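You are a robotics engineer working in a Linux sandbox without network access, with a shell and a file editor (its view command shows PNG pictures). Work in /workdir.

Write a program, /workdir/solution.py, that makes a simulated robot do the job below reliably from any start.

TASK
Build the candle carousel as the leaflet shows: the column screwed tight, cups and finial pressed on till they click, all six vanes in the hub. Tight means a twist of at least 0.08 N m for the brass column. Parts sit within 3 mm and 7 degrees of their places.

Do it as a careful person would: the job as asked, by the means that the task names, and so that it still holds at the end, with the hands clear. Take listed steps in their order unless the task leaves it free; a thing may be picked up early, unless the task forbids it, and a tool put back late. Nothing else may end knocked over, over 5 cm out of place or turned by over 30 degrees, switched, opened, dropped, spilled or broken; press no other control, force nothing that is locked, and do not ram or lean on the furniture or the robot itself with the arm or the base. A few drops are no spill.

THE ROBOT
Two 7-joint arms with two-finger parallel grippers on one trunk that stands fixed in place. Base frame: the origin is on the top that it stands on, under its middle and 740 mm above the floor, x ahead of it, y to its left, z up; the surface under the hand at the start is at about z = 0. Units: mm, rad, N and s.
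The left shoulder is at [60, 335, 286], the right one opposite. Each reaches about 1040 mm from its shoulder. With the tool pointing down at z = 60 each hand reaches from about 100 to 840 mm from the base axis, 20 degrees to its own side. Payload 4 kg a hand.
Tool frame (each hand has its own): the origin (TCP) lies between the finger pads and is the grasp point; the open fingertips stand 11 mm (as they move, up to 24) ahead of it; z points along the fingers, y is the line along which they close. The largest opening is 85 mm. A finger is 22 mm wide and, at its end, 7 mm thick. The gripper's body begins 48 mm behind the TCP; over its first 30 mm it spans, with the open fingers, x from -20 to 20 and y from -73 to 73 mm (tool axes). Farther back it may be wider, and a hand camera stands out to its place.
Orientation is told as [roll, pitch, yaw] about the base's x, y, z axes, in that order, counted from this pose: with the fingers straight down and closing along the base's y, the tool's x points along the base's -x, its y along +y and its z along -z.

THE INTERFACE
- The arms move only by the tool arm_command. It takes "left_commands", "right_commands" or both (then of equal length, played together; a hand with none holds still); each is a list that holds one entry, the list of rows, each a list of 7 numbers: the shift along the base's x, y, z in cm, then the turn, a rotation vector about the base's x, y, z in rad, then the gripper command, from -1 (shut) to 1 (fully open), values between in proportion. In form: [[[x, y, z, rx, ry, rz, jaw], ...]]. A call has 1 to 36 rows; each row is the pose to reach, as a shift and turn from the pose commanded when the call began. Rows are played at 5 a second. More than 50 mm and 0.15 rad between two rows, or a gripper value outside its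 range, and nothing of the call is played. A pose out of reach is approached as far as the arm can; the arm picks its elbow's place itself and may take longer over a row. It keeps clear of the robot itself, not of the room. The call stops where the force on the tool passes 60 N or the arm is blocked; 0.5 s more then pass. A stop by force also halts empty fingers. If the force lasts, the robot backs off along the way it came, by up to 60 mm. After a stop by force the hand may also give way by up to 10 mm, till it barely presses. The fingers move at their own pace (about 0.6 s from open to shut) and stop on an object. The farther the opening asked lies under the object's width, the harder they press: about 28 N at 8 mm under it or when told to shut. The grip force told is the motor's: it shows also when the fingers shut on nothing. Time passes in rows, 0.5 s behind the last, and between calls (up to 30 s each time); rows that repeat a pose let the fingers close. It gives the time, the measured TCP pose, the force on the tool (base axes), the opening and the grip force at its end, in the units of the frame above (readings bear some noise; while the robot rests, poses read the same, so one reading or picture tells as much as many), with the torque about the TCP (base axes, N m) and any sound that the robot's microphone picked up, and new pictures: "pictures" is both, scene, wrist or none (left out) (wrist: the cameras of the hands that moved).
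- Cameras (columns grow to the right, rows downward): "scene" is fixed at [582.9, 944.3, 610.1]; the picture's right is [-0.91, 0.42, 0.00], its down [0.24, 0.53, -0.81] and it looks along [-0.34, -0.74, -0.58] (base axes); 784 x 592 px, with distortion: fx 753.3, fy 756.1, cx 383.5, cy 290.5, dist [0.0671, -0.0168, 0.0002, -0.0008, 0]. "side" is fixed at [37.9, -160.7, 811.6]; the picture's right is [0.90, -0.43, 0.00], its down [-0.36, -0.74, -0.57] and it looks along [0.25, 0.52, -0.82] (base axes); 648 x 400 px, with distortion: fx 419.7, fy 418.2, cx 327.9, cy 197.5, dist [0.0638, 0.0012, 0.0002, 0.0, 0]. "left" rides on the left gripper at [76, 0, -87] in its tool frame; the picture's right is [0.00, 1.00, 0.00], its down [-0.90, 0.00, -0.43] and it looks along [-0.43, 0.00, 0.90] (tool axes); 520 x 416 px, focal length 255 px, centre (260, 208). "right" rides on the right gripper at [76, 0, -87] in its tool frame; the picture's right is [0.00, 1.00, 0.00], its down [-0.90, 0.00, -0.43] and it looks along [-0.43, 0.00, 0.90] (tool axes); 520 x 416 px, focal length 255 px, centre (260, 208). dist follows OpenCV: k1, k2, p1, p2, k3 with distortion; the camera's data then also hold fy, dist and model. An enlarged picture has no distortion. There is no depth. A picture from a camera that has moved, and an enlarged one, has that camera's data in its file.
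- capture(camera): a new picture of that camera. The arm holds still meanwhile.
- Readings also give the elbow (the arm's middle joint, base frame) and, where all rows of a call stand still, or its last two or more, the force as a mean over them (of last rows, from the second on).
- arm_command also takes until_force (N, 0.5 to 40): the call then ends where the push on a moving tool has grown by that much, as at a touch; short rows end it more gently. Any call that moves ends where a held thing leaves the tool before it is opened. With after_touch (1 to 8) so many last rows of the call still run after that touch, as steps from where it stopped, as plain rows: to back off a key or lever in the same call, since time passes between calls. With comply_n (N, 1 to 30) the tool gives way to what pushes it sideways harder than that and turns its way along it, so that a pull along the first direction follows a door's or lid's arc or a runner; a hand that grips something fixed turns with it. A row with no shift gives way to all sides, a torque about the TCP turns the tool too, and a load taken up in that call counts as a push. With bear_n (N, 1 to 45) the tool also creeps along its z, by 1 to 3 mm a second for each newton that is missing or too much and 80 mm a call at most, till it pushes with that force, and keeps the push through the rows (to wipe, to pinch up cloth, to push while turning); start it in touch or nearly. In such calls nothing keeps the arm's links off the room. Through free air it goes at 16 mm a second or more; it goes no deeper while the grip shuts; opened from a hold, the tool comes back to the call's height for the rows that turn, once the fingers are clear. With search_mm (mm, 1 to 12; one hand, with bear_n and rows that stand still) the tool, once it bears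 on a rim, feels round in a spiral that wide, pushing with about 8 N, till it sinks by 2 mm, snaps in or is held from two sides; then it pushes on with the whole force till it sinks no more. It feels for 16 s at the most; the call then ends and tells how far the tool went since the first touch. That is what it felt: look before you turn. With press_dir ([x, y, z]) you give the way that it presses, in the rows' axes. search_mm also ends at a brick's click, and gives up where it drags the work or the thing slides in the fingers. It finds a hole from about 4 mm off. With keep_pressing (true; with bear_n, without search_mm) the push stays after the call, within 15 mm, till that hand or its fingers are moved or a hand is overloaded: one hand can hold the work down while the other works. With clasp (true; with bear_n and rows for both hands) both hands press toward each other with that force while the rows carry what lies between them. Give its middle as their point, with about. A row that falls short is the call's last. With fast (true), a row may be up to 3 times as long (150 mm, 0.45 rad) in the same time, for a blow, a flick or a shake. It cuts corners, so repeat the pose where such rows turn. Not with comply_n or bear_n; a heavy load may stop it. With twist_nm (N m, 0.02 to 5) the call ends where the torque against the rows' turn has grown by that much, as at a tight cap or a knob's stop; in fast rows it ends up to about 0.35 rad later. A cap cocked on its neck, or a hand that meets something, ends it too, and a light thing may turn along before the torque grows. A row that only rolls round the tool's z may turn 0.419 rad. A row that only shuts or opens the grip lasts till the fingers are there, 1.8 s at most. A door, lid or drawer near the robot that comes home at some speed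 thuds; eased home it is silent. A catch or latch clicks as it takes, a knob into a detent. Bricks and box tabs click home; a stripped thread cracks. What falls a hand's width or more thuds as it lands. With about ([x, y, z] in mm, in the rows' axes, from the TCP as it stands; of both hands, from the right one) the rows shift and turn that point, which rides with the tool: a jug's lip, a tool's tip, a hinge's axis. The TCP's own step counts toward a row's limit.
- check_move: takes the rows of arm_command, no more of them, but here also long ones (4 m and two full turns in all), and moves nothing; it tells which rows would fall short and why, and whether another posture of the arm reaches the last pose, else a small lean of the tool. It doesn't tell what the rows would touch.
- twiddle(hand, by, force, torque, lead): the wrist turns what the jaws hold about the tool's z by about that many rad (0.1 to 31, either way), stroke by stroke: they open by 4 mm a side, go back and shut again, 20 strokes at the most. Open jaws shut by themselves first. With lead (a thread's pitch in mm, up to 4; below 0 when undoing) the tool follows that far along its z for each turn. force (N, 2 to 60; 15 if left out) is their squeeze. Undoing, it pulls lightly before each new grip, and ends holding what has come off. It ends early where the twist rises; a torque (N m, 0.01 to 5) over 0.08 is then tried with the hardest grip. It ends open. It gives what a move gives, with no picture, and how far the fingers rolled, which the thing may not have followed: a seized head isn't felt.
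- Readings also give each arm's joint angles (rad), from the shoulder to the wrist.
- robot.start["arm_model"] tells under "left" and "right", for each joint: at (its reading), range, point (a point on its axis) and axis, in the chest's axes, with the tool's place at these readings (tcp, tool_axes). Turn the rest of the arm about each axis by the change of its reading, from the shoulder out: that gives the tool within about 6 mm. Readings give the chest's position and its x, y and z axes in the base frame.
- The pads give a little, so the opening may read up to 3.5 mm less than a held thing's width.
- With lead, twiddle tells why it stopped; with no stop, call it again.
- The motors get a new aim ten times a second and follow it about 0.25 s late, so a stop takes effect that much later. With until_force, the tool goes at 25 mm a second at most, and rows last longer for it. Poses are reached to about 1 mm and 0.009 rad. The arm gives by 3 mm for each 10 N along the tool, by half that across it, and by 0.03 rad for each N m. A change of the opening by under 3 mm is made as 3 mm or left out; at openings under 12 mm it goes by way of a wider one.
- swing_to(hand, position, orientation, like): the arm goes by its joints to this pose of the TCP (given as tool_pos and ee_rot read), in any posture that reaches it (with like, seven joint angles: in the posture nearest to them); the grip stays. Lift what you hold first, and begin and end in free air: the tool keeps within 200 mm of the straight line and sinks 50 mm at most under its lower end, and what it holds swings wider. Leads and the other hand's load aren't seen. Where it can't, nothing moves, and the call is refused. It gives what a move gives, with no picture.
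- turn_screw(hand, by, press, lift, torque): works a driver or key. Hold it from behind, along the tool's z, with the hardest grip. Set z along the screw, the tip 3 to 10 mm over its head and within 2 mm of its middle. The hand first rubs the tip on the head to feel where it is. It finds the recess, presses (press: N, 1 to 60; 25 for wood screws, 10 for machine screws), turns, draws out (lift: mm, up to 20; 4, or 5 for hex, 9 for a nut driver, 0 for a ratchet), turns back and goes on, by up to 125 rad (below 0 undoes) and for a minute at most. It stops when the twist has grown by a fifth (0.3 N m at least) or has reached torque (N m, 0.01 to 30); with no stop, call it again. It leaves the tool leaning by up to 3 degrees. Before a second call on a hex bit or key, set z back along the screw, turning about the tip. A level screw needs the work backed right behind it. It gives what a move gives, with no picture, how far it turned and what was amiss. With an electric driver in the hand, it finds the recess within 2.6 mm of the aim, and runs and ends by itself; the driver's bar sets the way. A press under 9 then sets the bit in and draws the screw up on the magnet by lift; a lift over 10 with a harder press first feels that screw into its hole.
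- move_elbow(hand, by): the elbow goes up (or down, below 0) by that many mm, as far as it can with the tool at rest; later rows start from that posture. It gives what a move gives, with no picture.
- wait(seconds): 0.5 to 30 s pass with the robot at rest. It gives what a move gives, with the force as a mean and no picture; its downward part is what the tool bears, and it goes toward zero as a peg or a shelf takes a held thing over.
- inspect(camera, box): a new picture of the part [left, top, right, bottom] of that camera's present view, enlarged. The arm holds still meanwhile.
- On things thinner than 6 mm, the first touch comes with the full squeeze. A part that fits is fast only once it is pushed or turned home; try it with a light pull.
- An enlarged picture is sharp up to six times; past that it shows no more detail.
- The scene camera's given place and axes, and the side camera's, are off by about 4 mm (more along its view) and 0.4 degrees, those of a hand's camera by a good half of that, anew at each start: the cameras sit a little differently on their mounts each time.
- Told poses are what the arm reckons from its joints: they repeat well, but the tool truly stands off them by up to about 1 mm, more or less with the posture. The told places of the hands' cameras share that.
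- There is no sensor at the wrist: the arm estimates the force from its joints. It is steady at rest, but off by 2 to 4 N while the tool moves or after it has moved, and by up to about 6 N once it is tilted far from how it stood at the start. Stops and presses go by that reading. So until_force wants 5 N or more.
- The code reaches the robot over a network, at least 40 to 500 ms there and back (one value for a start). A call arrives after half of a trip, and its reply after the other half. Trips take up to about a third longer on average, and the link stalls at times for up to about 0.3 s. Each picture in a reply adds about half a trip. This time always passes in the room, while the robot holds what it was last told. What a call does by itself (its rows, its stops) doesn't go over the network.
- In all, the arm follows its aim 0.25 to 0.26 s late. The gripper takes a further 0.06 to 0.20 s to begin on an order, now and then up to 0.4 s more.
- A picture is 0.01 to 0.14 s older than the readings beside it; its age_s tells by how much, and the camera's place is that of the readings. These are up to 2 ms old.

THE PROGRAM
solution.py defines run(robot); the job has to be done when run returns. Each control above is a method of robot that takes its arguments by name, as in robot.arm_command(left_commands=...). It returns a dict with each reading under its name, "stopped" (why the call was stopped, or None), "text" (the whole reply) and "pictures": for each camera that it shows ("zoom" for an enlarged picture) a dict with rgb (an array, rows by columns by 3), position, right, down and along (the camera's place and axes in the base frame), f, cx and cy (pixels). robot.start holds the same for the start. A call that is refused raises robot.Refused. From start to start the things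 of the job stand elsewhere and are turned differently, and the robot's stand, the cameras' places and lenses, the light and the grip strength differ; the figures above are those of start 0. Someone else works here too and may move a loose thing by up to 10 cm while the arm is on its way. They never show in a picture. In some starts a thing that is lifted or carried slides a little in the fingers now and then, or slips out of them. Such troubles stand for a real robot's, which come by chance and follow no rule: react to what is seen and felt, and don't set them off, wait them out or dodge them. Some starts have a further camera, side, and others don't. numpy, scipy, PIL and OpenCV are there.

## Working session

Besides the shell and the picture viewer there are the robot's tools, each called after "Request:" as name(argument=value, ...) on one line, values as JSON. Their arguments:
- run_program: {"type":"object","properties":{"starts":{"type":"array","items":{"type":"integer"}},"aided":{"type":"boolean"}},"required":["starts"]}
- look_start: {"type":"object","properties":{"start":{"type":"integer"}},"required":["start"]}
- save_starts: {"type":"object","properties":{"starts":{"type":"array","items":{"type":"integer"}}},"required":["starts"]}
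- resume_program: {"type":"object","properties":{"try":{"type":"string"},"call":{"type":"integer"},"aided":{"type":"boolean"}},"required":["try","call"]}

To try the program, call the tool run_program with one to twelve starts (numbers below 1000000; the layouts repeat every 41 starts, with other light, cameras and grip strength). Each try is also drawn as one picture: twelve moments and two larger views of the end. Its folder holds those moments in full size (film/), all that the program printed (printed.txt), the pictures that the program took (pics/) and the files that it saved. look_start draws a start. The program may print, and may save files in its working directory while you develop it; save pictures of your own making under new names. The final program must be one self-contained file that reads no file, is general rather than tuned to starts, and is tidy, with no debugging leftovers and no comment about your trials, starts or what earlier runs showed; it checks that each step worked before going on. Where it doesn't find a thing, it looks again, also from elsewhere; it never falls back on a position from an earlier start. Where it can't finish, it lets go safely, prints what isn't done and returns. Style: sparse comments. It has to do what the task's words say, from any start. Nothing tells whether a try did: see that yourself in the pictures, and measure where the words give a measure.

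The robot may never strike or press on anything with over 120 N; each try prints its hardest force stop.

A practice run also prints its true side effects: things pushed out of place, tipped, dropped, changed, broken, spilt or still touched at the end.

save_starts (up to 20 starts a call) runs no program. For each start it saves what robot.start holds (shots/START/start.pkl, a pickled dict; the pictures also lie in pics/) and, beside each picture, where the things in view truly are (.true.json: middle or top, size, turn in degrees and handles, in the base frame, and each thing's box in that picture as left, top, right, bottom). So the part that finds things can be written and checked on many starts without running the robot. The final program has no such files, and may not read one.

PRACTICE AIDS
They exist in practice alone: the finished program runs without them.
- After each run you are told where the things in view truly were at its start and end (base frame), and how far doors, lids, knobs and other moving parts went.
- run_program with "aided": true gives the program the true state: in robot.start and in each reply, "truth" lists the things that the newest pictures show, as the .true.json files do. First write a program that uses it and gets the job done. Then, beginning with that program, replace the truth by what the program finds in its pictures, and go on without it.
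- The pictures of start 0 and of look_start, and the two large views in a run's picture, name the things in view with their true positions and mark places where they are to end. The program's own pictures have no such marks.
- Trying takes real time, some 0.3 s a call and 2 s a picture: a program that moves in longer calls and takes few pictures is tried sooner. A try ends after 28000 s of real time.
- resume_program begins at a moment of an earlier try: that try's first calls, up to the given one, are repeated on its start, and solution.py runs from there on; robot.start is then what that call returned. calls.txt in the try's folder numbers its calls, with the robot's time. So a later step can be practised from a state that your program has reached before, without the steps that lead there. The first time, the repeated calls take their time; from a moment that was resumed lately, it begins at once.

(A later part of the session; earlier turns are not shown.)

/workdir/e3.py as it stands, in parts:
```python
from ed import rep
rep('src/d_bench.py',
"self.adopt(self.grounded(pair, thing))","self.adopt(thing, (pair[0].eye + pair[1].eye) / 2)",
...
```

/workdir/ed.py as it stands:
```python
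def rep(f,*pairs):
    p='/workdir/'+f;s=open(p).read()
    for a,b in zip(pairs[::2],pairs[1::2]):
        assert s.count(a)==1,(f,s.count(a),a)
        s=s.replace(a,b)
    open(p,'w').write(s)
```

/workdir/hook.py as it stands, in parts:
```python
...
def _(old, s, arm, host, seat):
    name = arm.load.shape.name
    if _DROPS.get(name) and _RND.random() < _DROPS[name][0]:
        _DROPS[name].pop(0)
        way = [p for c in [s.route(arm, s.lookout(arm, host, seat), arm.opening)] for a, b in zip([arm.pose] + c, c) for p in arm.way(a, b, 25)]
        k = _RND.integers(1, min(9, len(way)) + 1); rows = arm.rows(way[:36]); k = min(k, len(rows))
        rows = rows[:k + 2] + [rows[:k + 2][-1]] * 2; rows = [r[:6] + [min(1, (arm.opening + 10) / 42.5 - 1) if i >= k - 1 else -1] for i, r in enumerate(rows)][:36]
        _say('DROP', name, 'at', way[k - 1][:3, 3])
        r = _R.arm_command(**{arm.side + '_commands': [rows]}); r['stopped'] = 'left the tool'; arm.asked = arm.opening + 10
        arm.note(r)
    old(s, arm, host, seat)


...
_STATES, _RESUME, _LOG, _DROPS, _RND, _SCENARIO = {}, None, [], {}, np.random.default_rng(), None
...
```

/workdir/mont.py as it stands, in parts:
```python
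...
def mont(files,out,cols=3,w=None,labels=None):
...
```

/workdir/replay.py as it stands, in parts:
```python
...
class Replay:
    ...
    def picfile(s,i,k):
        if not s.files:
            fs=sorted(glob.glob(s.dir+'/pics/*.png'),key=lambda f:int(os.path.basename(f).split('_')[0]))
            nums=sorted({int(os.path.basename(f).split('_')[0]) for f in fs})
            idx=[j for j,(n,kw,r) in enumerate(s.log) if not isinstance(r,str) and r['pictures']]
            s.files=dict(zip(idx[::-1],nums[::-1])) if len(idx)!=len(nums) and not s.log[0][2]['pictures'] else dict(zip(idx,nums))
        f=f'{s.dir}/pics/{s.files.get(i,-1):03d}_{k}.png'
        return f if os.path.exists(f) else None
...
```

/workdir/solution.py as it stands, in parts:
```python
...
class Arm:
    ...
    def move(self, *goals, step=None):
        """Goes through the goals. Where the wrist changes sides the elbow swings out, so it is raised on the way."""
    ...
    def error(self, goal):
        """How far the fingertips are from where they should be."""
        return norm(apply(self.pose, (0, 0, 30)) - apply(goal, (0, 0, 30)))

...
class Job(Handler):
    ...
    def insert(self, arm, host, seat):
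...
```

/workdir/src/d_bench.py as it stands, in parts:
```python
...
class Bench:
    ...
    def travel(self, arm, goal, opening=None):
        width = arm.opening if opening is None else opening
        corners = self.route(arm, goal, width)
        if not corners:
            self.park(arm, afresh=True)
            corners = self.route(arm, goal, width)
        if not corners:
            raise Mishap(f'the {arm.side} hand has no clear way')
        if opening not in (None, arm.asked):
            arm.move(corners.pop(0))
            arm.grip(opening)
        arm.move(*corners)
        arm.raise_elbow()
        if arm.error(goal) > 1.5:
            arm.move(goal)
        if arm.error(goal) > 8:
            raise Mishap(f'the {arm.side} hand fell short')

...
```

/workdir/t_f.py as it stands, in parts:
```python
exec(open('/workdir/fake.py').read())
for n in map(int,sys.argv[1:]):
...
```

```bash
cd /workdir && cat > /tmp/e.py <<'EOF'
import sys; sys.path.insert(0,'/workdir')
from ed import rep
rep('src/d_bench.py',
'''        if arm.error(goal) > 1.5:
            arm.move(goal)
''','''        if 1.5 < arm.error(goal) < 40:
            arm.move(goal)
''')
rep('hook.py','k = _RND.integers(1, min(9, len(way)) + 1);','k = _RND.integers(1, min(_RND.choice([9, 36]), len(way)) + 1);')
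EOF
python /tmp/e.py; grep -h "slipped" -B3 runs/02[67]_start*/log.txt | grep -c DROP; rm -rf src_v27; cp -r src src_v27; python build.py dev && cat >> solution.py <<'EOF'
_MOST = 12
_DROPS = {'vane': [.25, .25], 'cup': [.12], 'candle': [.15], 'hub': [.3], 'finial': [.3], 'column': [.15]}
EOF
timeout 100 python t_f.py 3 | cut -c1-200
```

```text
0
2164 lines
3 the carousel is built lco0 lba0 lcu10 lcu10 lcu10 lca0 lca0 lca0 lhu0 lfi0 rva22 rva2 rva2 rva2 rva2 rva2 [320. 248.] 17s
```

Request:
run_program(starts=[424,425,428,429,430,431,432,433,434,435,436,437], aided=true)

```text
start 424: the program ran to its end; ended at 1248 s after 742 calls; force stops 0; side effects: none; picture: runs/031_start424/film.png
truly, at the start (base frame, mm): carousel base middle [282.0, 257.0, 15.0], turned -105.0 degrees; chime candle middle [587.0, 453.0, 36.0], turned -135.0 degrees; chime candle middle [555.0, 421.0, 36.0], turned -135.0 degrees; chime candle middle [523.0, 389.0, 36.0], turned -135.0 degrees; fan hub middle [215.0, 449.0, 18.0], turned -122.0 degrees; fan vane middle [90.0, 215.0, 24.0], turned -45.0 degrees; fan vane middle [51.0, 176.0, 24.0], turned -45.0 degrees; fan vane middle [12.0, 137.0, 24.0], turned -45.0 degrees; fan vane middle [206.0, 98.0, 24.0], turned -45.0 degrees; fan vane middle [167.0, 59.0, 24.0], turned -45.0 degrees; fan vane middle [128.0, 20.0, 24.0], turned -45.0 degrees; brass column middle [456.0, 300.0, 71.0], turned -132.0 degrees; brass cup middle [442.0, 358.0, 12.0], turned -139.0 degrees; brass cup middle [342.0, 395.0, 12.0], turned -127.0 degrees; brass cup middle [490.0, 517.0, 12.0], turned -133.0 degrees; flame finial middle [395.0, 373.0, 16.0], turned -111.0 degrees
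truly, at the end (base frame, mm): carousel base middle [321.0, 256.0, 15.0], turned -105.0 degrees; chime candle middle [282.0, 217.0, 54.0], turned -130.0 degrees; chime candle middle [307.0, 310.0, 54.0], turned 169.0 degrees; chime candle middle [375.0, 241.0, 54.0], turned 49.0 degrees; fan hub middle [322.0, 256.0, 157.0], turned 159.0 degrees; fan vane middle [330.0, 201.0, 162.0], turned -81.0 degrees; fan vane middle [313.0, 311.0, 161.0], turned 99.0 degrees; fan vane middle [374.0, 236.0, 160.0], turned -21.0 degrees; fan vane middle [279.0, 221.0, 163.0], turned -141.0 degrees; fan vane middle [365.0, 291.0, 160.0], turned 39.0 degrees; fan vane middle [270.0, 276.0, 163.0], turned 159.0 degrees; brass column middle [321.0, 256.0, 91.0], turned -148.0 degrees; brass cup middle [307.0, 310.0, 27.0], turned -48.0 degrees; brass cup middle [375.0, 241.0, 27.0], turned -153.0 degrees; brass cup middle [282.0, 217.0, 27.0], turned 82.0 degrees; flame finial middle [322.0, 257.0, 182.0], turned -131.0 degrees
the cup is not where it was
the finial did not go in
the vane did not go in
the vane slipped out of the fingers
the vane slipped out of the fingers
the carousel is built

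start 425: the program ran to its end; ended at 1288 s after 856 calls; force stops 0; side effects: none; picture: runs/031_start425/film.png
truly, at the start (base frame, mm): carousel base middle [300.0, 278.0, 15.0], turned -132.0 degrees; chime candle middle [587.0, 453.0, 36.0], turned -135.0 degrees; chime candle middle [555.0, 421.0, 36.0], turned -135.0 degrees; chime candle middle [523.0, 389.0, 36.0], turned -135.0 degrees; fan hub middle [279.0, 481.0, 18.0], turned -147.0 degrees; fan vane middle [89.0, 215.0, 24.0], turned -45.0 degrees; fan vane middle [51.0, 176.0, 24.0], turned -45.0 degrees; fan vane middle [12.0, 137.0, 24.0], turned -45.0 degrees; fan vane middle [206.0, 98.0, 24.0], turned -45.0 degrees; fan vane middle [167.0, 59.0, 24.0], turned -45.0 degrees; fan vane middle [128.0, 20.0, 24.0], turned -45.0 degrees; brass column middle [452.0, 388.0, 71.0], turned -118.0 degrees; brass cup middle [232.0, 391.0, 12.0], turned -154.0 degrees; brass cup middle [430.0, 308.0, 12.0], turned -152.0 degrees; brass cup middle [392.0, 440.0, 12.0], turned -155.0 degrees; flame finial middle [307.0, 543.0, 16.0], turned -158.0 degrees
truly, at the end (base frame, mm): carousel base middle [329.0, 246.0, 15.0], turned -111.0 degrees; chime candle middle [320.0, 302.0, 55.0], turned 167.0 degrees; chime candle middle [381.0, 226.0, 54.0], turned -16.0 degrees; chime candle middle [403.0, 200.0, 6.0], turned 131.0 degrees; fan hub middle [329.0, 247.0, 157.0], turned 152.0 degrees; fan vane middle [332.0, 191.0, 164.0], turned -88.0 degrees; fan vane middle [280.0, 273.0, 161.0], turned 152.0 degrees; fan vane middle [327.0, 302.0, 159.0], turned 92.0 degrees; fan vane middle [376.0, 277.0, 160.0], turned 32.0 degrees; fan vane middle [282.0, 217.0, 163.0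], turned -148.0 degrees; fan vane middle [379.0, 221.0, 162.0], turned -28.0 degrees; brass column middle [329.0, 246.0, 91.0], turned -119.0 degrees; brass cup middle [320.0, 302.0, 28.0], turned 87.0 degrees; brass cup middle [382.0, 226.0, 27.0], turned -153.0 degrees; brass cup middle [286.0, 211.0, 27.0], turned 54.0 degrees; flame finial middle [329.0, 248.0, 182.0], turned -128.0 degrees
the candle slipped out of the fingers
no hand can take the candle
no hand can take the candle
no hand can take the candle
no hand can take the candle
no hand can take the candle
no hand can take the candle
no hand can take the candle
no hand can take the candle
no hand can take the candle
no hand can take the candle
no hand can take the candle
no hand can take the candle
the finial slipped out of the fingers
the vane slipped out of the fingers
the right hand fell short
the carousel is built

start 428: the program ran to its end; ended at 1315 s after 861 calls; force stops 0; side effects: none; picture: runs/031_start428/film.png
truly, at the start (base frame, mm): carousel base middle [268.0, 292.0, 15.0], turned -148.0 degrees; chime candle middle [587.0, 453.0, 36.0], turned -135.0 degrees; chime candle middle [555.0, 421.0, 36.0], turned -135.0 degrees; chime candle middle [523.0, 389.0, 36.0], turned -135.0 degrees; fan hub middle [364.0, 462.0, 18.0], turned -146.0 degrees; fan vane middle [90.0, 215.0, 24.0], turned -45.0 degrees; fan vane middle [51.0, 176.0, 24.0], turned -45.0 degrees; fan vane middle [12.0, 137.0, 24.0], turned -45.0 degrees; fan vane middle [206.0, 98.0, 24.0], turned -45.0 degrees; fan vane middle [167.0, 59.0, 24.0], turned -45.0 degrees; fan vane middle [128.0, 20.0, 24.0], turned -45.0 degrees; brass column middle [402.0, 216.0, 71.0], turned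 -162.0 degrees; brass cup middle [451.0, 350.0, 12.0], turned -99.0 degrees; brass cup middle [439.0, 493.0, 12.0], turned -121.0 degrees; brass cup middle [427.0, 594.0, 12.0], turned -125.0 degrees; flame finial middle [283.0, 552.0, 16.0], turned -102.0 degrees
truly, at the end (base frame, mm): carousel base middle [319.0, 249.0, 15.0], turned -108.0 degrees; chime candle middle [278.0, 211.0, 54.0], turned 56.0 degrees; chime candle middle [307.0, 303.0, 54.0], turned 168.0 degrees; chime candle middle [373.0, 232.0, 54.0], turned -13.0 degrees; fan hub middle [319.0, 249.0, 157.0], turned 154.0 degrees; fan vane middle [273.0, 218.0, 162.0], turned -146.0 degrees; fan vane middle [366.0, 280.0, 161.0], turned 34.0 degrees; fan vane middle [323.0, 193.0, 161.0], turned -86.0 degrees; fan vane middle [316.0, 304.0, 162.0], turned 94.0 degrees; fan vane middle [369.0, 224.0, 160.0], turned -26.0 degrees; fan vane middle [270.0, 273.0, 162.0], turned 154.0 degrees; brass column middle [319.0, 249.0, 91.0], turned -106.0 degrees; brass cup middle [373.0, 232.0, 27.0], turned -118.0 degrees; brass cup middle [307.0, 303.0, 27.0], turned -47.0 degrees; brass cup middle [278.0, 211.0, 27.0], turned 67.0 degrees; flame finial middle [320.0, 249.0, 182.0], turned -175.0 degrees
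the cup is not where it was
the candle slipped out of the fingers
the finial slipped out of the fingers
the vane slipped out of the fingers
the vane slipped out of the fingers
the hands could not meet
the vane did not go in
the carousel is built

start 429: the program ran to its end; ended at 1400 s after 885 calls; force stops 0; side effects: none; picture: runs/031_start429/film.png
truly, at the start (base frame, mm): carousel base middle [285.0, 267.0, 15.0], turned -129.0 degrees; chime candle middle [587.0, 453.0, 36.0], turned -135.0 degrees; chime candle middle [555.0, 421.0, 36.0], turned -135.0 degrees; chime candle middle [523.0, 389.0, 36.0], turned -135.0 degrees; fan hub middle [219.0, 485.0, 18.0], turned -110.0 degrees; fan vane middle [89.0, 215.0, 24.0], turned -45.0 degrees; fan vane middle [51.0, 176.0, 24.0], turned -45.0 degrees; fan vane middle [12.0, 137.0, 24.0], turned -45.0 degrees; fan vane middle [206.0, 98.0, 24.0], turned -45.0 degrees; fan vane middle [167.0, 59.0, 24.0], turned -45.0 degrees; fan vane middle [128.0, 20.0, 24.0], turned -45.0 degrees; brass column middle [487.0, 364.0, 71.0], turned -146.0 degrees; brass cup middle [436.0, 313.0, 12.0], turned -119.0 degrees; brass cup middle [377.0, 437.0, 12.0], turned -115.0 degrees; brass cup middle [449.0, 578.0, 12.0], turned -150.0 degrees; flame finial middle [278.0, 557.0, 16.0], turned -172.0 degrees
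truly, at the end (base frame, mm): carousel base middle [321.0, 248.0, 15.0], turned -109.0 degrees; chime candle middle [279.0, 211.0, 54.0], turned -133.0 degrees; chime candle middle [316.0, 295.0, 70.0], turned 162.0 degrees; chime candle middle [374.0, 230.0, 54.0], turned -14.0 degrees; fan hub middle [321.0, 248.0, 157.0], turned -146.0 degrees; fan vane middle [371.0, 223.0, 160.0], turned -26.0 degrees; fan vane middle [271.0, 272.0, 163.0], turned 154.0 degrees; fan vane middle [367.0, 279.0, 162.0], turned 34.0 degrees; fan vane middle [275.0, 217.0, 161.0], turned -146.0 degrees; fan vane middle [317.0, 303.0, 163.0], turned 94.0 degrees; fan vane middle [325.0, 192.0, 160.0], turned -86.0 degrees; brass column middle [321.0, 248.0, 91.0], turned -145.0 degrees; brass cup middle [279.0, 211.0, 27.0], turned 55.0 degrees; brass cup middle [374.0, 230.0, 27.0], turned -153.0 degrees; brass cup middle [310.0, 303.0, 27.0], turned -88.0 degrees; flame finial middle [322.0, 247.0, 182.0], turned 121.0 degrees
the cup slipped out of the fingers
the candle slipped out of the fingers
the vane slipped out of the fingers
the hands could not meet
the vane slipped out of the fingers
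the carousel is built

start 430: the program ran to its end; ended at 1381 s after 897 calls; force stops 0; side effects: none; picture: runs/031_start430/film.png
truly, at the start (base frame, mm): carousel base middle [289.0, 302.0, 15.0], turned -142.0 degrees; chime candle middle [587.0, 453.0, 36.0], turned -135.0 degrees; chime candle middle [555.0, 421.0, 36.0], turned -135.0 degrees; chime candle middle [523.0, 389.0, 36.0], turned -135.0 degrees; fan hub middle [253.0, 507.0, 18.0], turned -143.0 degrees; fan vane middle [89.0, 215.0, 24.0], turned -45.0 degrees; fan vane middle [51.0, 176.0, 24.0], turned -45.0 degrees; fan vane middle [12.0, 137.0, 24.0], turned -45.0 degrees; fan vane middle [206.0, 98.0, 24.0], turned -45.0 degrees; fan vane middle [167.0, 59.0, 24.0], turned -45.0 degrees; fan vane middle [128.0, 20.0, 24.0], turned -45.0 degrees; brass column middle [460.0, 344.0, 71.0], turned -165.0 degrees; brass cup middle [437.0, 398.0, 12.0], turned -125.0 degrees; brass cup middle [349.0, 414.0, 12.0], turned -139.0 degrees; brass cup middle [505.0, 461.0, 12.0], turned -161.0 degrees; flame finial middle [416.0, 576.0, 16.0], turned -162.0 degrees
truly, at the end (base frame, mm): carousel base middle [330.0, 246.0, 15.0], turned -112.0 degrees; chime candle middle [322.0, 301.0, 54.0], turned 163.0 degrees; chime candle middle [382.0, 225.0, 54.0], turned -17.0 degrees; chime candle middle [286.0, 211.0, 54.0], turned -9.0 degrees; fan hub middle [330.0, 246.0, 157.0], turned 151.0 degrees; fan vane middle [332.0, 190.0, 161.0], turned -89.0 degrees; fan vane middle [330.0, 301.0, 162.0], turned 91.0 degrees; fan vane middle [379.0, 219.0, 161.0], turned -29.0 degrees; fan vane middle [283.0, 217.0, 162.0], turned -149.0 degrees; fan vane middle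 [282.0, 273.0, 162.0], turned 151.0 degrees; fan vane middle [378.0, 275.0, 161.0], turned 31.0 degrees; brass column middle [330.0, 246.0, 91.0], turned -143.0 degrees; brass cup middle [322.0, 301.0, 27.0], turned -37.0 degrees; brass cup middle [382.0, 225.0, 27.0], turned 180.0 degrees; brass cup middle [286.0, 211.0, 27.0], turned 96.0 degrees; flame finial middle [331.0, 246.0, 182.0], turned 138.0 degrees
the candle slipped out of the fingers
the vane slipped out of the fingers
the vane slipped out of the fingers
the vane did not go in
the carousel is built

start 431: the program ran to its end; ended at 1307 s after 886 calls; force stops 0; side effects: none; picture: runs/031_start431/film.png
truly, at the start (base frame, mm): carousel base middle [299.0, 235.0, 15.0], turned -139.0 degrees; chime candle middle [587.0, 453.0, 36.0], turned -135.0 degrees; chime candle middle [555.0, 421.0, 36.0], turned -135.0 degrees; chime candle middle [523.0, 389.0, 36.0], turned -135.0 degrees; fan hub middle [285.0, 426.0, 18.0], turned -145.0 degrees; fan vane middle [89.0, 215.0, 24.0], turned -45.0 degrees; fan vane middle [51.0, 176.0, 24.0], turned -45.0 degrees; fan vane middle [12.0, 137.0, 24.0], turned -45.0 degrees; fan vane middle [206.0, 98.0, 24.0], turned -45.0 degrees; fan vane middle [167.0, 59.0, 24.0], turned -45.0 degrees; fan vane middle [128.0, 20.0, 24.0], turned -45.0 degrees; brass column middle [406.0, 308.0, 71.0], turned -169.0 degrees; brass cup middle [352.0, 352.0, 12.0], turned -125.0 degrees; brass cup middle [427.0, 502.0, 12.0], turned -154.0 degrees; brass cup middle [525.0, 543.0, 12.0], turned -147.0 degrees; flame finial middle [385.0, 525.0, 16.0], turned -133.0 degrees
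truly, at the end (base frame, mm): carousel base middle [321.0, 239.0, 15.0], turned -109.0 degrees; chime candle middle [279.0, 202.0, 54.0], turned -73.0 degrees; chime candle middle [311.0, 294.0, 54.0], turned 166.0 degrees; chime candle middle [374.0, 221.0, 54.0], turned -14.0 degrees; fan hub middle [321.0, 239.0, 157.0], turned 149.0 degrees; fan vane middle [320.0, 184.0, 162.0], turned -91.0 degrees; fan vane middle [272.0, 212.0, 161.0], turned -151.0 degrees; fan vane middle [322.0, 295.0, 161.0], turned 89.0 degrees; fan vane middle [369.0, 266.0, 162.0], turned 29.0 degrees; fan vane middle [369.0, 210.0, 162.0], turned -31.0 degrees; fan vane middle [273.0, 268.0, 160.0], turned 149.0 degrees; brass column middle [321.0, 239.0, 91.0], turned -153.0 degrees; brass cup middle [374.0, 221.0, 27.0], turned -174.0 degrees; brass cup middle [279.0, 202.0, 27.0], turned -39.0 degrees; brass cup middle [310.0, 294.0, 27.0], turned -66.0 degrees; flame finial middle [321.0, 239.0, 182.0], turned -171.0 degrees
the cup slipped out of the fingers
the finial slipped out of the fingers
the vane slipped out of the fingers
the vane slipped out of the fingers
the carousel is built

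start 432: the program ran to its end; ended at 1094 s after 743 calls; force stops 0; side effects: none; picture: runs/031_start432/film.png
truly, at the start (base frame, mm): carousel base middle [323.0, 252.0, 15.0], turned -114.0 degrees; chime candle middle [587.0, 453.0, 36.0], turned -135.0 degrees; chime candle middle [555.0, 421.0, 36.0], turned -135.0 degrees; chime candle middle [523.0, 389.0, 36.0], turned -135.0 degrees; fan hub middle [328.0, 467.0, 18.0], turned -162.0 degrees; fan vane middle [89.0, 215.0, 24.0], turned -45.0 degrees; fan vane middle [51.0, 176.0, 24.0], turned -45.0 degrees; fan vane middle [12.0, 137.0, 24.0], turned -45.0 degrees; fan vane middle [206.0, 98.0, 24.0], turned -45.0 degrees; fan vane middle [167.0, 59.0, 24.0], turned -45.0 degrees; fan vane middle [128.0, 20.0, 24.0], turned -45.0 degrees; brass column middle [485.0, 312.0, 71.0], turned -114.0 degrees; brass cup middle [246.0, 411.0, 12.0], turned -117.0 degrees; brass cup middle [421.0, 347.0, 12.0], turned -136.0 degrees; brass cup middle [438.0, 481.0, 12.0], turned -158.0 degrees; flame finial middle [501.0, 469.0, 16.0], turned -135.0 degrees
truly, at the end (base frame, mm): carousel base middle [327.0, 252.0, 15.0], turned -114.0 degrees; chime candle middle [281.0, 219.0, 54.0], turned -18.0 degrees; chime candle middle [321.0, 307.0, 54.0], turned 160.0 degrees; chime candle middle [378.0, 229.0, 54.0], turned -20.0 degrees; fan hub middle [327.0, 252.0, 157.0], turned 153.0 degrees; fan vane middle [376.0, 227.0, 161.0], turned -27.0 degrees; fan vane middle [277.0, 277.0, 162.0], turned 153.0 degrees; fan vane middle [330.0, 196.0, 161.0], turned -87.0 degrees; fan vane middle [373.0, 282.0, 161.0], turned 33.0 degrees; fan vane middle [280.0, 221.0, 161.0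], turned -147.0 degrees; fan vane middle [324.0, 307.0, 162.0], turned 93.0 degrees; brass column middle [327.0, 252.0, 91.0], turned -127.0 degrees; brass cup middle [321.0, 307.0, 27.0], turned -41.0 degrees; brass cup middle [378.0, 229.0, 27.0], turned -160.0 degrees; brass cup middle [281.0, 219.0, 27.0], turned 59.0 degrees; flame finial middle [327.0, 251.0, 182.0], turned -176.0 degrees
the candle slipped out of the fingers
the hub slipped out of the fingers
the vane did not go in
the vane slipped out of the fingers
the vane slipped out of the fingers
the carousel is built

start 433: the program ran to its end; ended at 1937 s after 1206 calls; force stops 0; side effects: none; picture: runs/031_start433/film.png
truly, at the start (base frame, mm): carousel base middle [273.0, 294.0, 15.0], turned -127.0 degrees; chime candle middle [587.0, 453.0, 36.0], turned -135.0 degrees; chime candle middle [555.0, 421.0, 36.0], turned -135.0 degrees; chime candle middle [523.0, 389.0, 36.0], turned -135.0 degrees; fan hub middle [320.0, 457.0, 18.0], turned -139.0 degrees; fan vane middle [90.0, 215.0, 24.0], turned -45.0 degrees; fan vane middle [51.0, 176.0, 24.0], turned -45.0 degrees; fan vane middle [12.0, 137.0, 24.0], turned -45.0 degrees; fan vane middle [206.0, 98.0, 24.0], turned -45.0 degrees; fan vane middle [167.0, 59.0, 24.0], turned -45.0 degrees; fan vane middle [128.0, 20.0, 24.0], turned -45.0 degrees; brass column middle [443.0, 378.0, 71.0], turned -104.0 degrees; brass cup middle [431.0, 282.0, 12.0], turned -160.0 degrees; brass cup middle [502.0, 435.0, 12.0], turned -136.0 degrees; brass cup middle [470.0, 556.0, 12.0], turned -166.0 degrees; flame finial middle [287.0, 559.0, 16.0], turned -110.0 degrees
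truly, at the end (base frame, mm): carousel base middle [282.0, 215.0, 15.0], turned -132.0 degrees; chime candle middle [229.0, 198.0, 54.0], turned -98.0 degrees; chime candle middle [294.0, 270.0, 54.0], turned 81.0 degrees; chime candle middle [323.0, 178.0, 54.0], turned -38.0 degrees; fan hub middle [282.0, 214.0, 157.0], turned 112.0 degrees; fan vane middle [377.0, 141.0, 14.0], turned -154.0 degrees; fan vane middle [336.0, 205.0, 160.0], turned -11.0 degrees; fan vane middle [248.0, 171.0, 161.0], turned -128.0 degrees; fan vane middle [316.0, 258.0, 162.0], turned 52.0 degrees; fan vane middle [302.0, 163.0, 159.0], turned -68.0 degrees; fan vane middle [262.0, 266.0, 164.0], turned 110.0 degrees; brass column middle [282.0, 215.0, 91.0], turned -126.0 degrees; brass cup middle [323.0, 177.0, 27.0], turned 168.0 degrees; brass cup middle [293.0, 270.0, 27.0], turned -29.0 degrees; brass cup middle [228.0, 198.0, 27.0], turned 12.0 degrees; flame finial middle [282.0, 214.0, 182.0], turned 152.0 degrees
the candle slipped out of the fingers
the vane slipped out of the fingers
the vane slipped out of the fingers
the vane did not go in
the base is not where it was
no hand can take the vane
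no hand can take the vane
no hand can take the vane
no hand can take the vane
no hand can take the vane
no hand can take the vane
not done: 1 x vane not fitted

start 434: the program ran to its end; ended at 1314 s after 884 calls; force stops 0; side effects: none; picture: runs/031_start434/film.png
truly, at the start (base frame, mm): carousel base middle [269.0, 263.0, 15.0], turned -164.0 degrees; chime candle middle [587.0, 453.0, 36.0], turned -135.0 degrees; chime candle middle [555.0, 421.0, 36.0], turned -135.0 degrees; chime candle middle [523.0, 389.0, 36.0], turned -135.0 degrees; fan hub middle [211.0, 492.0, 18.0], turned -115.0 degrees; fan vane middle [90.0, 215.0, 24.0], turned -45.0 degrees; fan vane middle [51.0, 176.0, 24.0], turned -45.0 degrees; fan vane middle [12.0, 137.0, 24.0], turned -45.0 degrees; fan vane middle [206.0, 98.0, 24.0], turned -45.0 degrees; fan vane middle [167.0, 59.0, 24.0], turned -45.0 degrees; fan vane middle [128.0, 20.0, 24.0], turned -45.0 degrees; brass column middle [362.0, 364.0, 71.0], turned -138.0 degrees; brass cup middle [414.0, 342.0, 12.0], turned -121.0 degrees; brass cup middle [430.0, 469.0, 12.0], turned -168.0 degrees; brass cup middle [410.0, 586.0, 12.0], turned -113.0 degrees; flame finial middle [305.0, 516.0, 16.0], turned -138.0 degrees
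truly, at the end (base frame, mm): carousel base middle [323.0, 238.0, 15.0], turned 135.0 degrees; chime candle middle [284.0, 198.0, 54.0], turned -119.0 degrees; chime candle middle [308.0, 291.0, 54.0], turned 171.0 degrees; chime candle middle [377.0, 223.0, 54.0], turned 51.0 degrees; fan hub middle [323.0, 238.0, 157.0], turned 158.0 degrees; fan vane middle [367.0, 272.0, 160.0], turned 38.0 degrees; fan vane middle [279.0, 204.0, 163.0], turned -142.0 degrees; fan vane middle [331.0, 183.0, 163.0], turned -82.0 degrees; fan vane middle [316.0, 293.0, 160.0], turned 98.0 degrees; fan vane middle [375.0, 217.0, 162.0], turned -22.0 degrees; fan vane middle [272.0, 259.0, 161.0], turned 158.0 degrees; brass column middle [323.0, 238.0, 91.0], turned 143.0 degrees; brass cup middle [284.0, 198.0, 27.0], turned 32.0 degrees; brass cup middle [377.0, 223.0, 27.0], turned 156.0 degrees; brass cup middle [308.0, 292.0, 27.0], turned -57.0 degrees; flame finial middle [323.0, 239.0, 182.0], turned 170.0 degrees
the cup slipped out of the fingers
the candle slipped out of the fingers
the finial slipped out of the fingers
the vane slipped out of the fingers
the vane did not go in
the vane slipped out of the fingers
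the hands could not meet
the carousel is built

start 435: the program ran to its end; ended at 1651 s after 1045 calls; force stops 0; side effects: none; picture: runs/031_start435/film.png
truly, at the start (base frame, mm): carousel base middle [264.0, 296.0, 15.0], turned -134.0 degrees; chime candle middle [587.0, 453.0, 36.0], turned -135.0 degrees; chime candle middle [555.0, 421.0, 36.0], turned -135.0 degrees; chime candle middle [523.0, 389.0, 36.0], turned -135.0 degrees; fan hub middle [194.0, 478.0, 18.0], turned -123.0 degrees; fan vane middle [90.0, 215.0, 24.0], turned -45.0 degrees; fan vane middle [51.0, 176.0, 24.0], turned -45.0 degrees; fan vane middle [12.0, 137.0, 24.0], turned -45.0 degrees; fan vane middle [206.0, 98.0, 24.0], turned -45.0 degrees; fan vane middle [167.0, 59.0, 24.0], turned -45.0 degrees; fan vane middle [128.0, 20.0, 24.0], turned -45.0 degrees; brass column middle [452.0, 340.0, 71.0], turned -151.0 degrees; brass cup middle [413.0, 381.0, 12.0], turned -140.0 degrees; brass cup middle [465.0, 418.0, 12.0], turned -160.0 degrees; brass cup middle [412.0, 468.0, 12.0], turned -128.0 degrees; flame finial middle [378.0, 434.0, 16.0], turned -98.0 degrees
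truly, at the end (base frame, mm): carousel base middle [323.0, 247.0, 15.0], turned -104.0 degrees; chime candle middle [308.0, 301.0, 54.0], turned 170.0 degrees; chime candle middle [284.0, 206.0, 54.0], turned 95.0 degrees; chime candle middle [377.0, 233.0, 54.0], turned -10.0 degrees; fan hub middle [323.0, 247.0, 157.0], turned -143.0 degrees; fan vane middle [271.0, 268.0, 159.0], turned 157.0 degrees; fan vane middle [374.0, 225.0, 164.0], turned -23.0 degrees; fan vane middle [367.0, 280.0, 163.0], turned 37.0 degrees; fan vane middle [278.0, 213.0, 160.0], turned -143.0 degrees; fan vane middle [315.0, 302.0, 160.0], turned 97.0 degrees; fan vane middle [330.0, 192.0, 162.0], turned -82.0 degrees; brass column middle [323.0, 247.0, 91.0], turned -128.0 degrees; brass cup middle [377.0, 233.0, 27.0], turned -165.0 degrees; brass cup middle [308.0, 301.0, 27.0], turned -74.0 degrees; brass cup middle [284.0, 206.0, 27.0], turned -58.0 degrees; flame finial middle [322.0, 247.0, 182.0], turned -112.0 degrees
the cup slipped out of the fingers
the candle slipped out of the fingers
the hub slipped out of the fingers
the finial slipped out of the fingers
the vane did not go in
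the vane slipped out of the fingers
the vane slipped out of the fingers
the carousel is built

start 436: the program ran to its end; ended at 1416 s after 771 calls; force stops 0; side effects: none; picture: runs/031_start436/film.png
truly, at the start (base frame, mm): carousel base middle [254.0, 274.0, 15.0], turned -137.0 degrees; chime candle middle [587.0, 453.0, 36.0], turned -135.0 degrees; chime candle middle [555.0, 421.0, 36.0], turned -135.0 degrees; chime candle middle [523.0, 389.0, 36.0], turned -135.0 degrees; fan hub middle [301.0, 505.0, 18.0], turned -140.0 degrees; fan vane middle [89.0, 215.0, 24.0], turned -45.0 degrees; fan vane middle [51.0, 176.0, 24.0], turned -45.0 degrees; fan vane middle [12.0, 137.0, 24.0], turned -45.0 degrees; fan vane middle [206.0, 98.0, 24.0], turned -45.0 degrees; fan vane middle [167.0, 59.0, 24.0], turned -45.0 degrees; fan vane middle [128.0, 20.0, 24.0], turned -45.0 degrees; brass column middle [455.0, 345.0, 71.0], turned -141.0 degrees; brass cup middle [393.0, 396.0, 12.0], turned -129.0 degrees; brass cup middle [449.0, 406.0, 12.0], turned -142.0 degrees; brass cup middle [457.0, 533.0, 12.0], turned -139.0 degrees; flame finial middle [280.0, 567.0, 16.0], turned -162.0 degrees
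truly, at the end (base frame, mm): carousel base middle [330.0, 257.0, 15.0], turned -104.0 degrees; chime candle middle [292.0, 217.0, 54.0], turned -128.0 degrees; chime candle middle [314.0, 311.0, 54.0], turned 112.0 degrees; chime candle middle [384.0, 244.0, 54.0], turned 51.0 degrees; fan hub middle [330.0, 257.0, 157.0], turned 155.0 degrees; fan vane middle [335.0, 202.0, 161.0], turned -85.0 degrees; fan vane middle [326.0, 312.0, 162.0], turned 95.0 degrees; fan vane middle [376.0, 289.0, 161.0], turned 35.0 degrees; fan vane middle [285.0, 225.0, 161.0], turned -145.0 degrees; fan vane middle [380.0, 233.0, 161.0], turned -25.0 degrees; fan vane middle [280.0, 281.0, 162.0], turned 155.0 degrees; brass column middle [330.0, 257.0, 91.0], turned -119.0 degrees; brass cup middle [384.0, 244.0, 27.0], turned -143.0 degrees; brass cup middle [314.0, 311.0, 27.0], turned -64.0 degrees; brass cup middle [291.0, 217.0, 27.0], turned 5.0 degrees; flame finial middle [330.0, 257.0, 182.0], turned 133.0 degrees
the column slipped out of the fingers
the column slipped out of the fingers
the base slipped out of the fingers
the cup did not go in
the cup slipped out of the fingers
the finial did not go in
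the carousel is built

start 437: the program ran to its end; ended at 1047 s after 700 calls; force stops 0; side effects: none; picture: runs/031_start437/film.png
truly, at the start (base frame, mm): carousel base middle [280.0, 267.0, 15.0], turned -112.0 degrees; chime candle middle [587.0, 453.0, 36.0], turned -135.0 degrees; chime candle middle [555.0, 421.0, 36.0], turned -135.0 degrees; chime candle middle [523.0, 389.0, 36.0], turned -135.0 degrees; fan hub middle [264.0, 476.0, 18.0], turned -124.0 degrees; fan vane middle [89.0, 215.0, 24.0], turned -45.0 degrees; fan vane middle [51.0, 176.0, 24.0], turned -45.0 degrees; fan vane middle [12.0, 137.0, 24.0], turned -45.0 degrees; fan vane middle [206.0, 98.0, 24.0], turned -45.0 degrees; fan vane middle [167.0, 59.0, 24.0], turned -45.0 degrees; fan vane middle [128.0, 20.0, 24.0], turned -45.0 degrees; brass column middle [408.0, 344.0, 71.0], turned -122.0 degrees; brass cup middle [388.0, 393.0, 12.0], turned -144.0 degrees; brass cup middle [447.0, 404.0, 12.0], turned -120.0 degrees; brass cup middle [474.0, 476.0, 12.0], turned -144.0 degrees; flame finial middle [342.0, 428.0, 16.0], turned -157.0 degrees
truly, at the end (base frame, mm): carousel base middle [313.0, 233.0, 15.0], turned -112.0 degrees; chime candle middle [269.0, 199.0, 54.0], turned -136.0 degrees; chime candle middle [305.0, 289.0, 54.0], turned 163.0 degrees; chime candle middle [365.0, 213.0, 54.0], turned -17.0 degrees; fan hub middle [313.0, 233.0, 157.0], turned 154.0 degrees; fan vane middle [266.0, 202.0, 160.0], turned -146.0 degrees; fan vane middle [316.0, 178.0, 162.0], turned -86.0 degrees; fan vane middle [309.0, 289.0, 161.0], turned 94.0 degrees; fan vane middle [363.0, 209.0, 163.0], turned -26.0 degrees; fan vane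 middle [263.0, 258.0, 159.0], turned 154.0 degrees; fan vane middle [359.0, 264.0, 163.0], turned 34.0 degrees; brass column middle [313.0, 233.0, 91.0], turned -144.0 degrees; brass cup middle [365.0, 212.0, 27.0], turned -176.0 degrees; brass cup middle [305.0, 289.0, 27.0], turned -42.0 degrees; brass cup middle [269.0, 199.0, 27.0], turned 63.0 degrees; flame finial middle [312.0, 233.0, 182.0], turned -92.0 degrees
the finial slipped out of the fingers
the vane slipped out of the fingers
the carousel is built
```

```bash
cd /workdir; F='check_move\|advance\|move_elbow\|feel off\|confirm base\|view '; grep -v "$F" runs/031_start429/log.txt | grep -A26 "DROP candle" | cut -c1-170; echo ----; grep -v "$F" runs/031_start425/log.txt | sed -n '/PICK left cup/,/DROP candle/p' | grep -v "load\|PICK" | cut -c1-150 | head -34; python - <<'EOF'
import pickle
for run,name,xy in (('031_start425','brass cup',(320,302)),('031_start429','chime candle',(313,299))):
    log,st=pickle.load(open(f'/workdir/runs/{run}/record.pkl','rb'));last=None
    for i,(n,kw,r) in enumerate(log):
        if isinstance(r,str): continue
        for t in r.get('truth') or []:
            m=t.get('middle')
            if t.get('name')==name and m and abs(m[0]-xy[0])<20 and abs(m[1]-xy[1])<20 and m[2]<90 and m!=last: print(run,i,m);last=m
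EOF
```

```text
[363 628s] DROP candle at [555.5 421.3 113.8]
[364 630s] MISHAP the candle slipped out of the fingers
[371 639s]   confirm candle 0.57 at [552.  412.3  36. ] err [  7.   -4.7 -17. ] tilt 0.0/0 yaw -0/-139.0
[373 639s] PICK left candle [552.  412.3   5. ] tilt 0 lean 0 yaw -170
[377 646s]   confirm candle 0.55 at [546.7 416.9  36. ] err [  1.7  -0.1 -17. ] tilt 0.0/0 yaw -0/-139.0
[387 660s]   load candle 0.53 moved [-12.2   0.   -0.3] at [301.2 311.4 105.3] err [ -5.8   6.4 -16.7] tilt 3.0/0 yaw -58/162.0 op 12.9
[387 660s]   confirm cup 0.86 at [308.3 303.   27. ] err [-0.7 -0.  -0. ] tilt 0.0/0 yaw 62/-88.0
[395 673s]   confirm candle 0.54 at [307.5 302.4  53.1] err [ -7.5   7.4 -16.9] tilt 0.2/0 yaw -58/162.0
[397 673s] PICK left candle [584.4 454.4   5. ] tilt 0 lean 0 yaw -170
[402 679s]   confirm candle 0.83 at [587.2 452.7  36. ] err [ 0.2 -0.3 -0. ] tilt 0.0/0 yaw 0/-135.0
[416 702s]   load candle 0.69 moved [-0.9  0.4  0.1] at [276.4 210.1 104.8] err [-0.6  0.1 -0.2] tilt 0.7/0 yaw 1/-133.0 op 12.9
[416 702s]   confirm cup 0.86 at [277.3 211.1  27. ] err [-0.7  0.1  0. ] tilt 0.0/0 yaw -128/55.0
[426 717s]   confirm candle 0.83 at [278.3 211.2  53.9] err [ 0.3  0.2 -0.1] tilt 0.1/0 yaw 1/-133.0
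[428 717s] PICK left hub [217.2 485.8   0. ] tilt 0 lean 10 yaw -150
[433 723s]   confirm hub 0.85 at [218.5 484.7  17.5] err [-0.5 -0.3 -0.5] tilt 0.0/0 yaw 10/-110.0
[446 742s]   load hub 0.81 moved [-0.4  0.1 -0.2] at [291.2 249.1 193.4] err [-0.8  0.1  0.4] tilt 0.2/0 yaw -24/-144.0 op 55.9
[446 742s]   confirm column 0.53 at [321.1 247.9  90.5] err [ 1.1 -0.1 -0.5] tilt 0.0/0 yaw -18/-145.0
[453 754s]   confirm hub 0.86 at [321.4 247.9 156.9] err [ 0.4 -0.1 -0.1] tilt 0.4/1 yaw -24/-144.0
[455 754s] PICK left finial [277.  558.7   0. ] tilt 0 lean 0 yaw -130
[460 760s]   confirm finial 0.82 at [278.8 557.6  16. ] err [0.8 0.6 0. ] tilt 0.0/0 yaw -0/-172.0
[472 776s]   load finial 0.74 moved [-0.4  0.7  0.1] at [319.9 246.7 220.8] err [-0.1 -0.3 -0.2] tilt 0.1/0 yaw -64/124.0 op 20.0
[472 776s]   confirm hub 0.69 at [321.7 247.6 157. ] err [ 0.7 -0.4  0. ] tilt 0.5/1 yaw -24/-144.0
[479 787s]   confirm finial 0.79 at [322.8 247.6 182.9] err [-0.2 -0.4 -0.1] tilt 0.7/3 yaw -64/124.0
[479 787s] PRESS finial
[486 795s] heard snap
[491 802s] PICK right vane [ 63.1 240.5   8. ] tilt 2 lean 22 yaw 135
[495 809s]   confirm vane 0.80 at [ 89.8 214.2  24.1] err [ 0.8 -0.8  0.1] tilt 2.0/2 yaw -45/-45.0
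----
[123 268s]   confirm cup 0.88 at [429.4 307.9  12. ] err [-0.6 -0.1  0. ] tilt 0.0/0 yaw -0/-152.0
[145 293s]   confirm cup 0.89 at [380.6 227.7  28.4] err [-0.4 -0.3  0.4] tilt 0.7/0 yaw -2/-153.0
[145 293s] PRESS cup
[152 306s] heard snap
[162 323s]   confirm cup 0.90 at [232.9 391.   12. ] err [ 0.9 -0.   0. ] tilt 0.0/0 yaw -0/-154.0
[178 344s]   confirm cup 0.91 at [321.5 304.2  28.2] err [-0.5  0.2  0.2] tilt 1.1/0 yaw -122/84.0
[178 344s] PRESS cup
[186 354s] heard snap
[195 367s]   confirm cup 0.88 at [391.3 440.2  12. ] err [-0.7  0.2  0. ] tilt 0.0/0 yaw -0/-155.0
[214 395s]   confirm cup 0.86 at [286.3 213.6  28.3] err [0.3 0.6 0.3] tilt 0.7/0 yaw -152/53.0
[214 395s] PRESS cup
[221 407s] heard snap
[229 414s]   confirm candle 0.84 at [523.3 389.3  36. ] err [ 0.3  0.3 -0. ] tilt 0.0/0 yaw -0/-135.0
[238 424s] DROP candle at [391.2 237.2 124.5]
```

```bash
cd /workdir && python - <<'EOF'
import pickle
log,st=pickle.load(open(f'/workdir/runs/031_start425/record.pkl','rb'));last=None
print(log[0][2]['truth'][0] if 'truth' in log[0][2] else log[0][2].keys())
for i,(n,kw,r) in enumerate(log):
    if isinstance(r,str): continue
    for t in r.get('truth') or []:
        s=str(t)
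        m=t.get('middle') or t.get('top')
        if 'cup' in s and m and abs(m[0]-320)<20 and abs(m[1]-302)<20 and list(m)!=last: print(i,m,end=' ');last=list(m)
EOF
echo; grep -n "^CANDLE\|^CUP\|def rack" -A4 src/a_shapes.py | head -40; cat > /tmp/q.py <<'EOF'
exec(open('/workdir/replay.py').read())
R=Replay('031_start429')
fs=[R.picfile(i,'zoom') for i in (371,377,387,395)];print(fs)
mont('tmp/m.png',4,380,fs) if 0 else os.system('python mont.py tmp/m.png 4 400 '+' '.join(fs))
EOF
python /tmp/q.py; grep -h "confirm candle\|load candle" runs/03[01]_start*/log.txt | awk '{print $3,$5}' | sort | awk '{k=$1" "int($2*20)/20; c[k]++} END{for(k in c) print k,c[k]}' | sort
```

```text
{'name': 'carousel base', 'centre': [300.0, 278.0, 15.0], 'size': [150.0, 150.0, 30.0], 'yaw': -132.0, 'tilt': 0, 'foot_top_z': [0.0, 30.0]}

214:CUP = Shape('cup', 'gold', [lathe((11, 0), (11, 21.5)), lathe((14, 23.2), (14, 24))],
215-            [loop(ring(14, 24)), loop(ring(7.7, 24))])
216:CANDLE = Shape('candle', 'red', [lathe((6.5, 0), (6.5, 53), (3, 57))])
217-HUB = Shape('hub', 'red', [lathe((28, 0), (28, 22)), lathe((8, 22), (8, 27)), lathe((4, 27), (4, 34), (3, 35))],
218-            [loop(ring(28, 22)), loop(ring(8, 27))] + [loop(apply(s, SLOT_MOUTH)) for s in SLOTS], 60 * DEG)
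219-FINIAL = Shape('finial', 'gold', [lathe((7.1, 0), (9.1, 3), (10.05, 7), (9.85, 11), (9.2, 16), (7.3, 21),
220-                                        (5, 26), (2.8, 30), (.6, 32))])
--
248:def rack(shape, first, last):
249-    """The wooden rack under such parts, which stand from one place to the other."""
250-    block = box((-16, norm(last - first) + 16), (-14, 14), (0, RACK_TOPS[shape]))
251-    return Thing(Shape('rack', 'wood', [block]), shift(*first[:2]) @ turn(z=bearing(last - first)))
252-
['/workdir/runs/031_start429/pics/410_zoom.png', '/workdir/runs/031_start429/pics/416_zoom.png', '/workdir/runs/031_start429/pics/426_zoom.png', '/workdir/runs/031_start429/pics/435_zoom.png']
confirm 0.45 1
confirm 0.5 8
confirm 0.55 58
confirm 0.6 9
confirm 0.7 1
confirm 0.75 6
confirm 0.8 111
confirm 0.85 43
confirm 0.9 1
load 0.5 1
load 0.6 7
load 0.65 37
load 0.7 25
load 0.75 1
```

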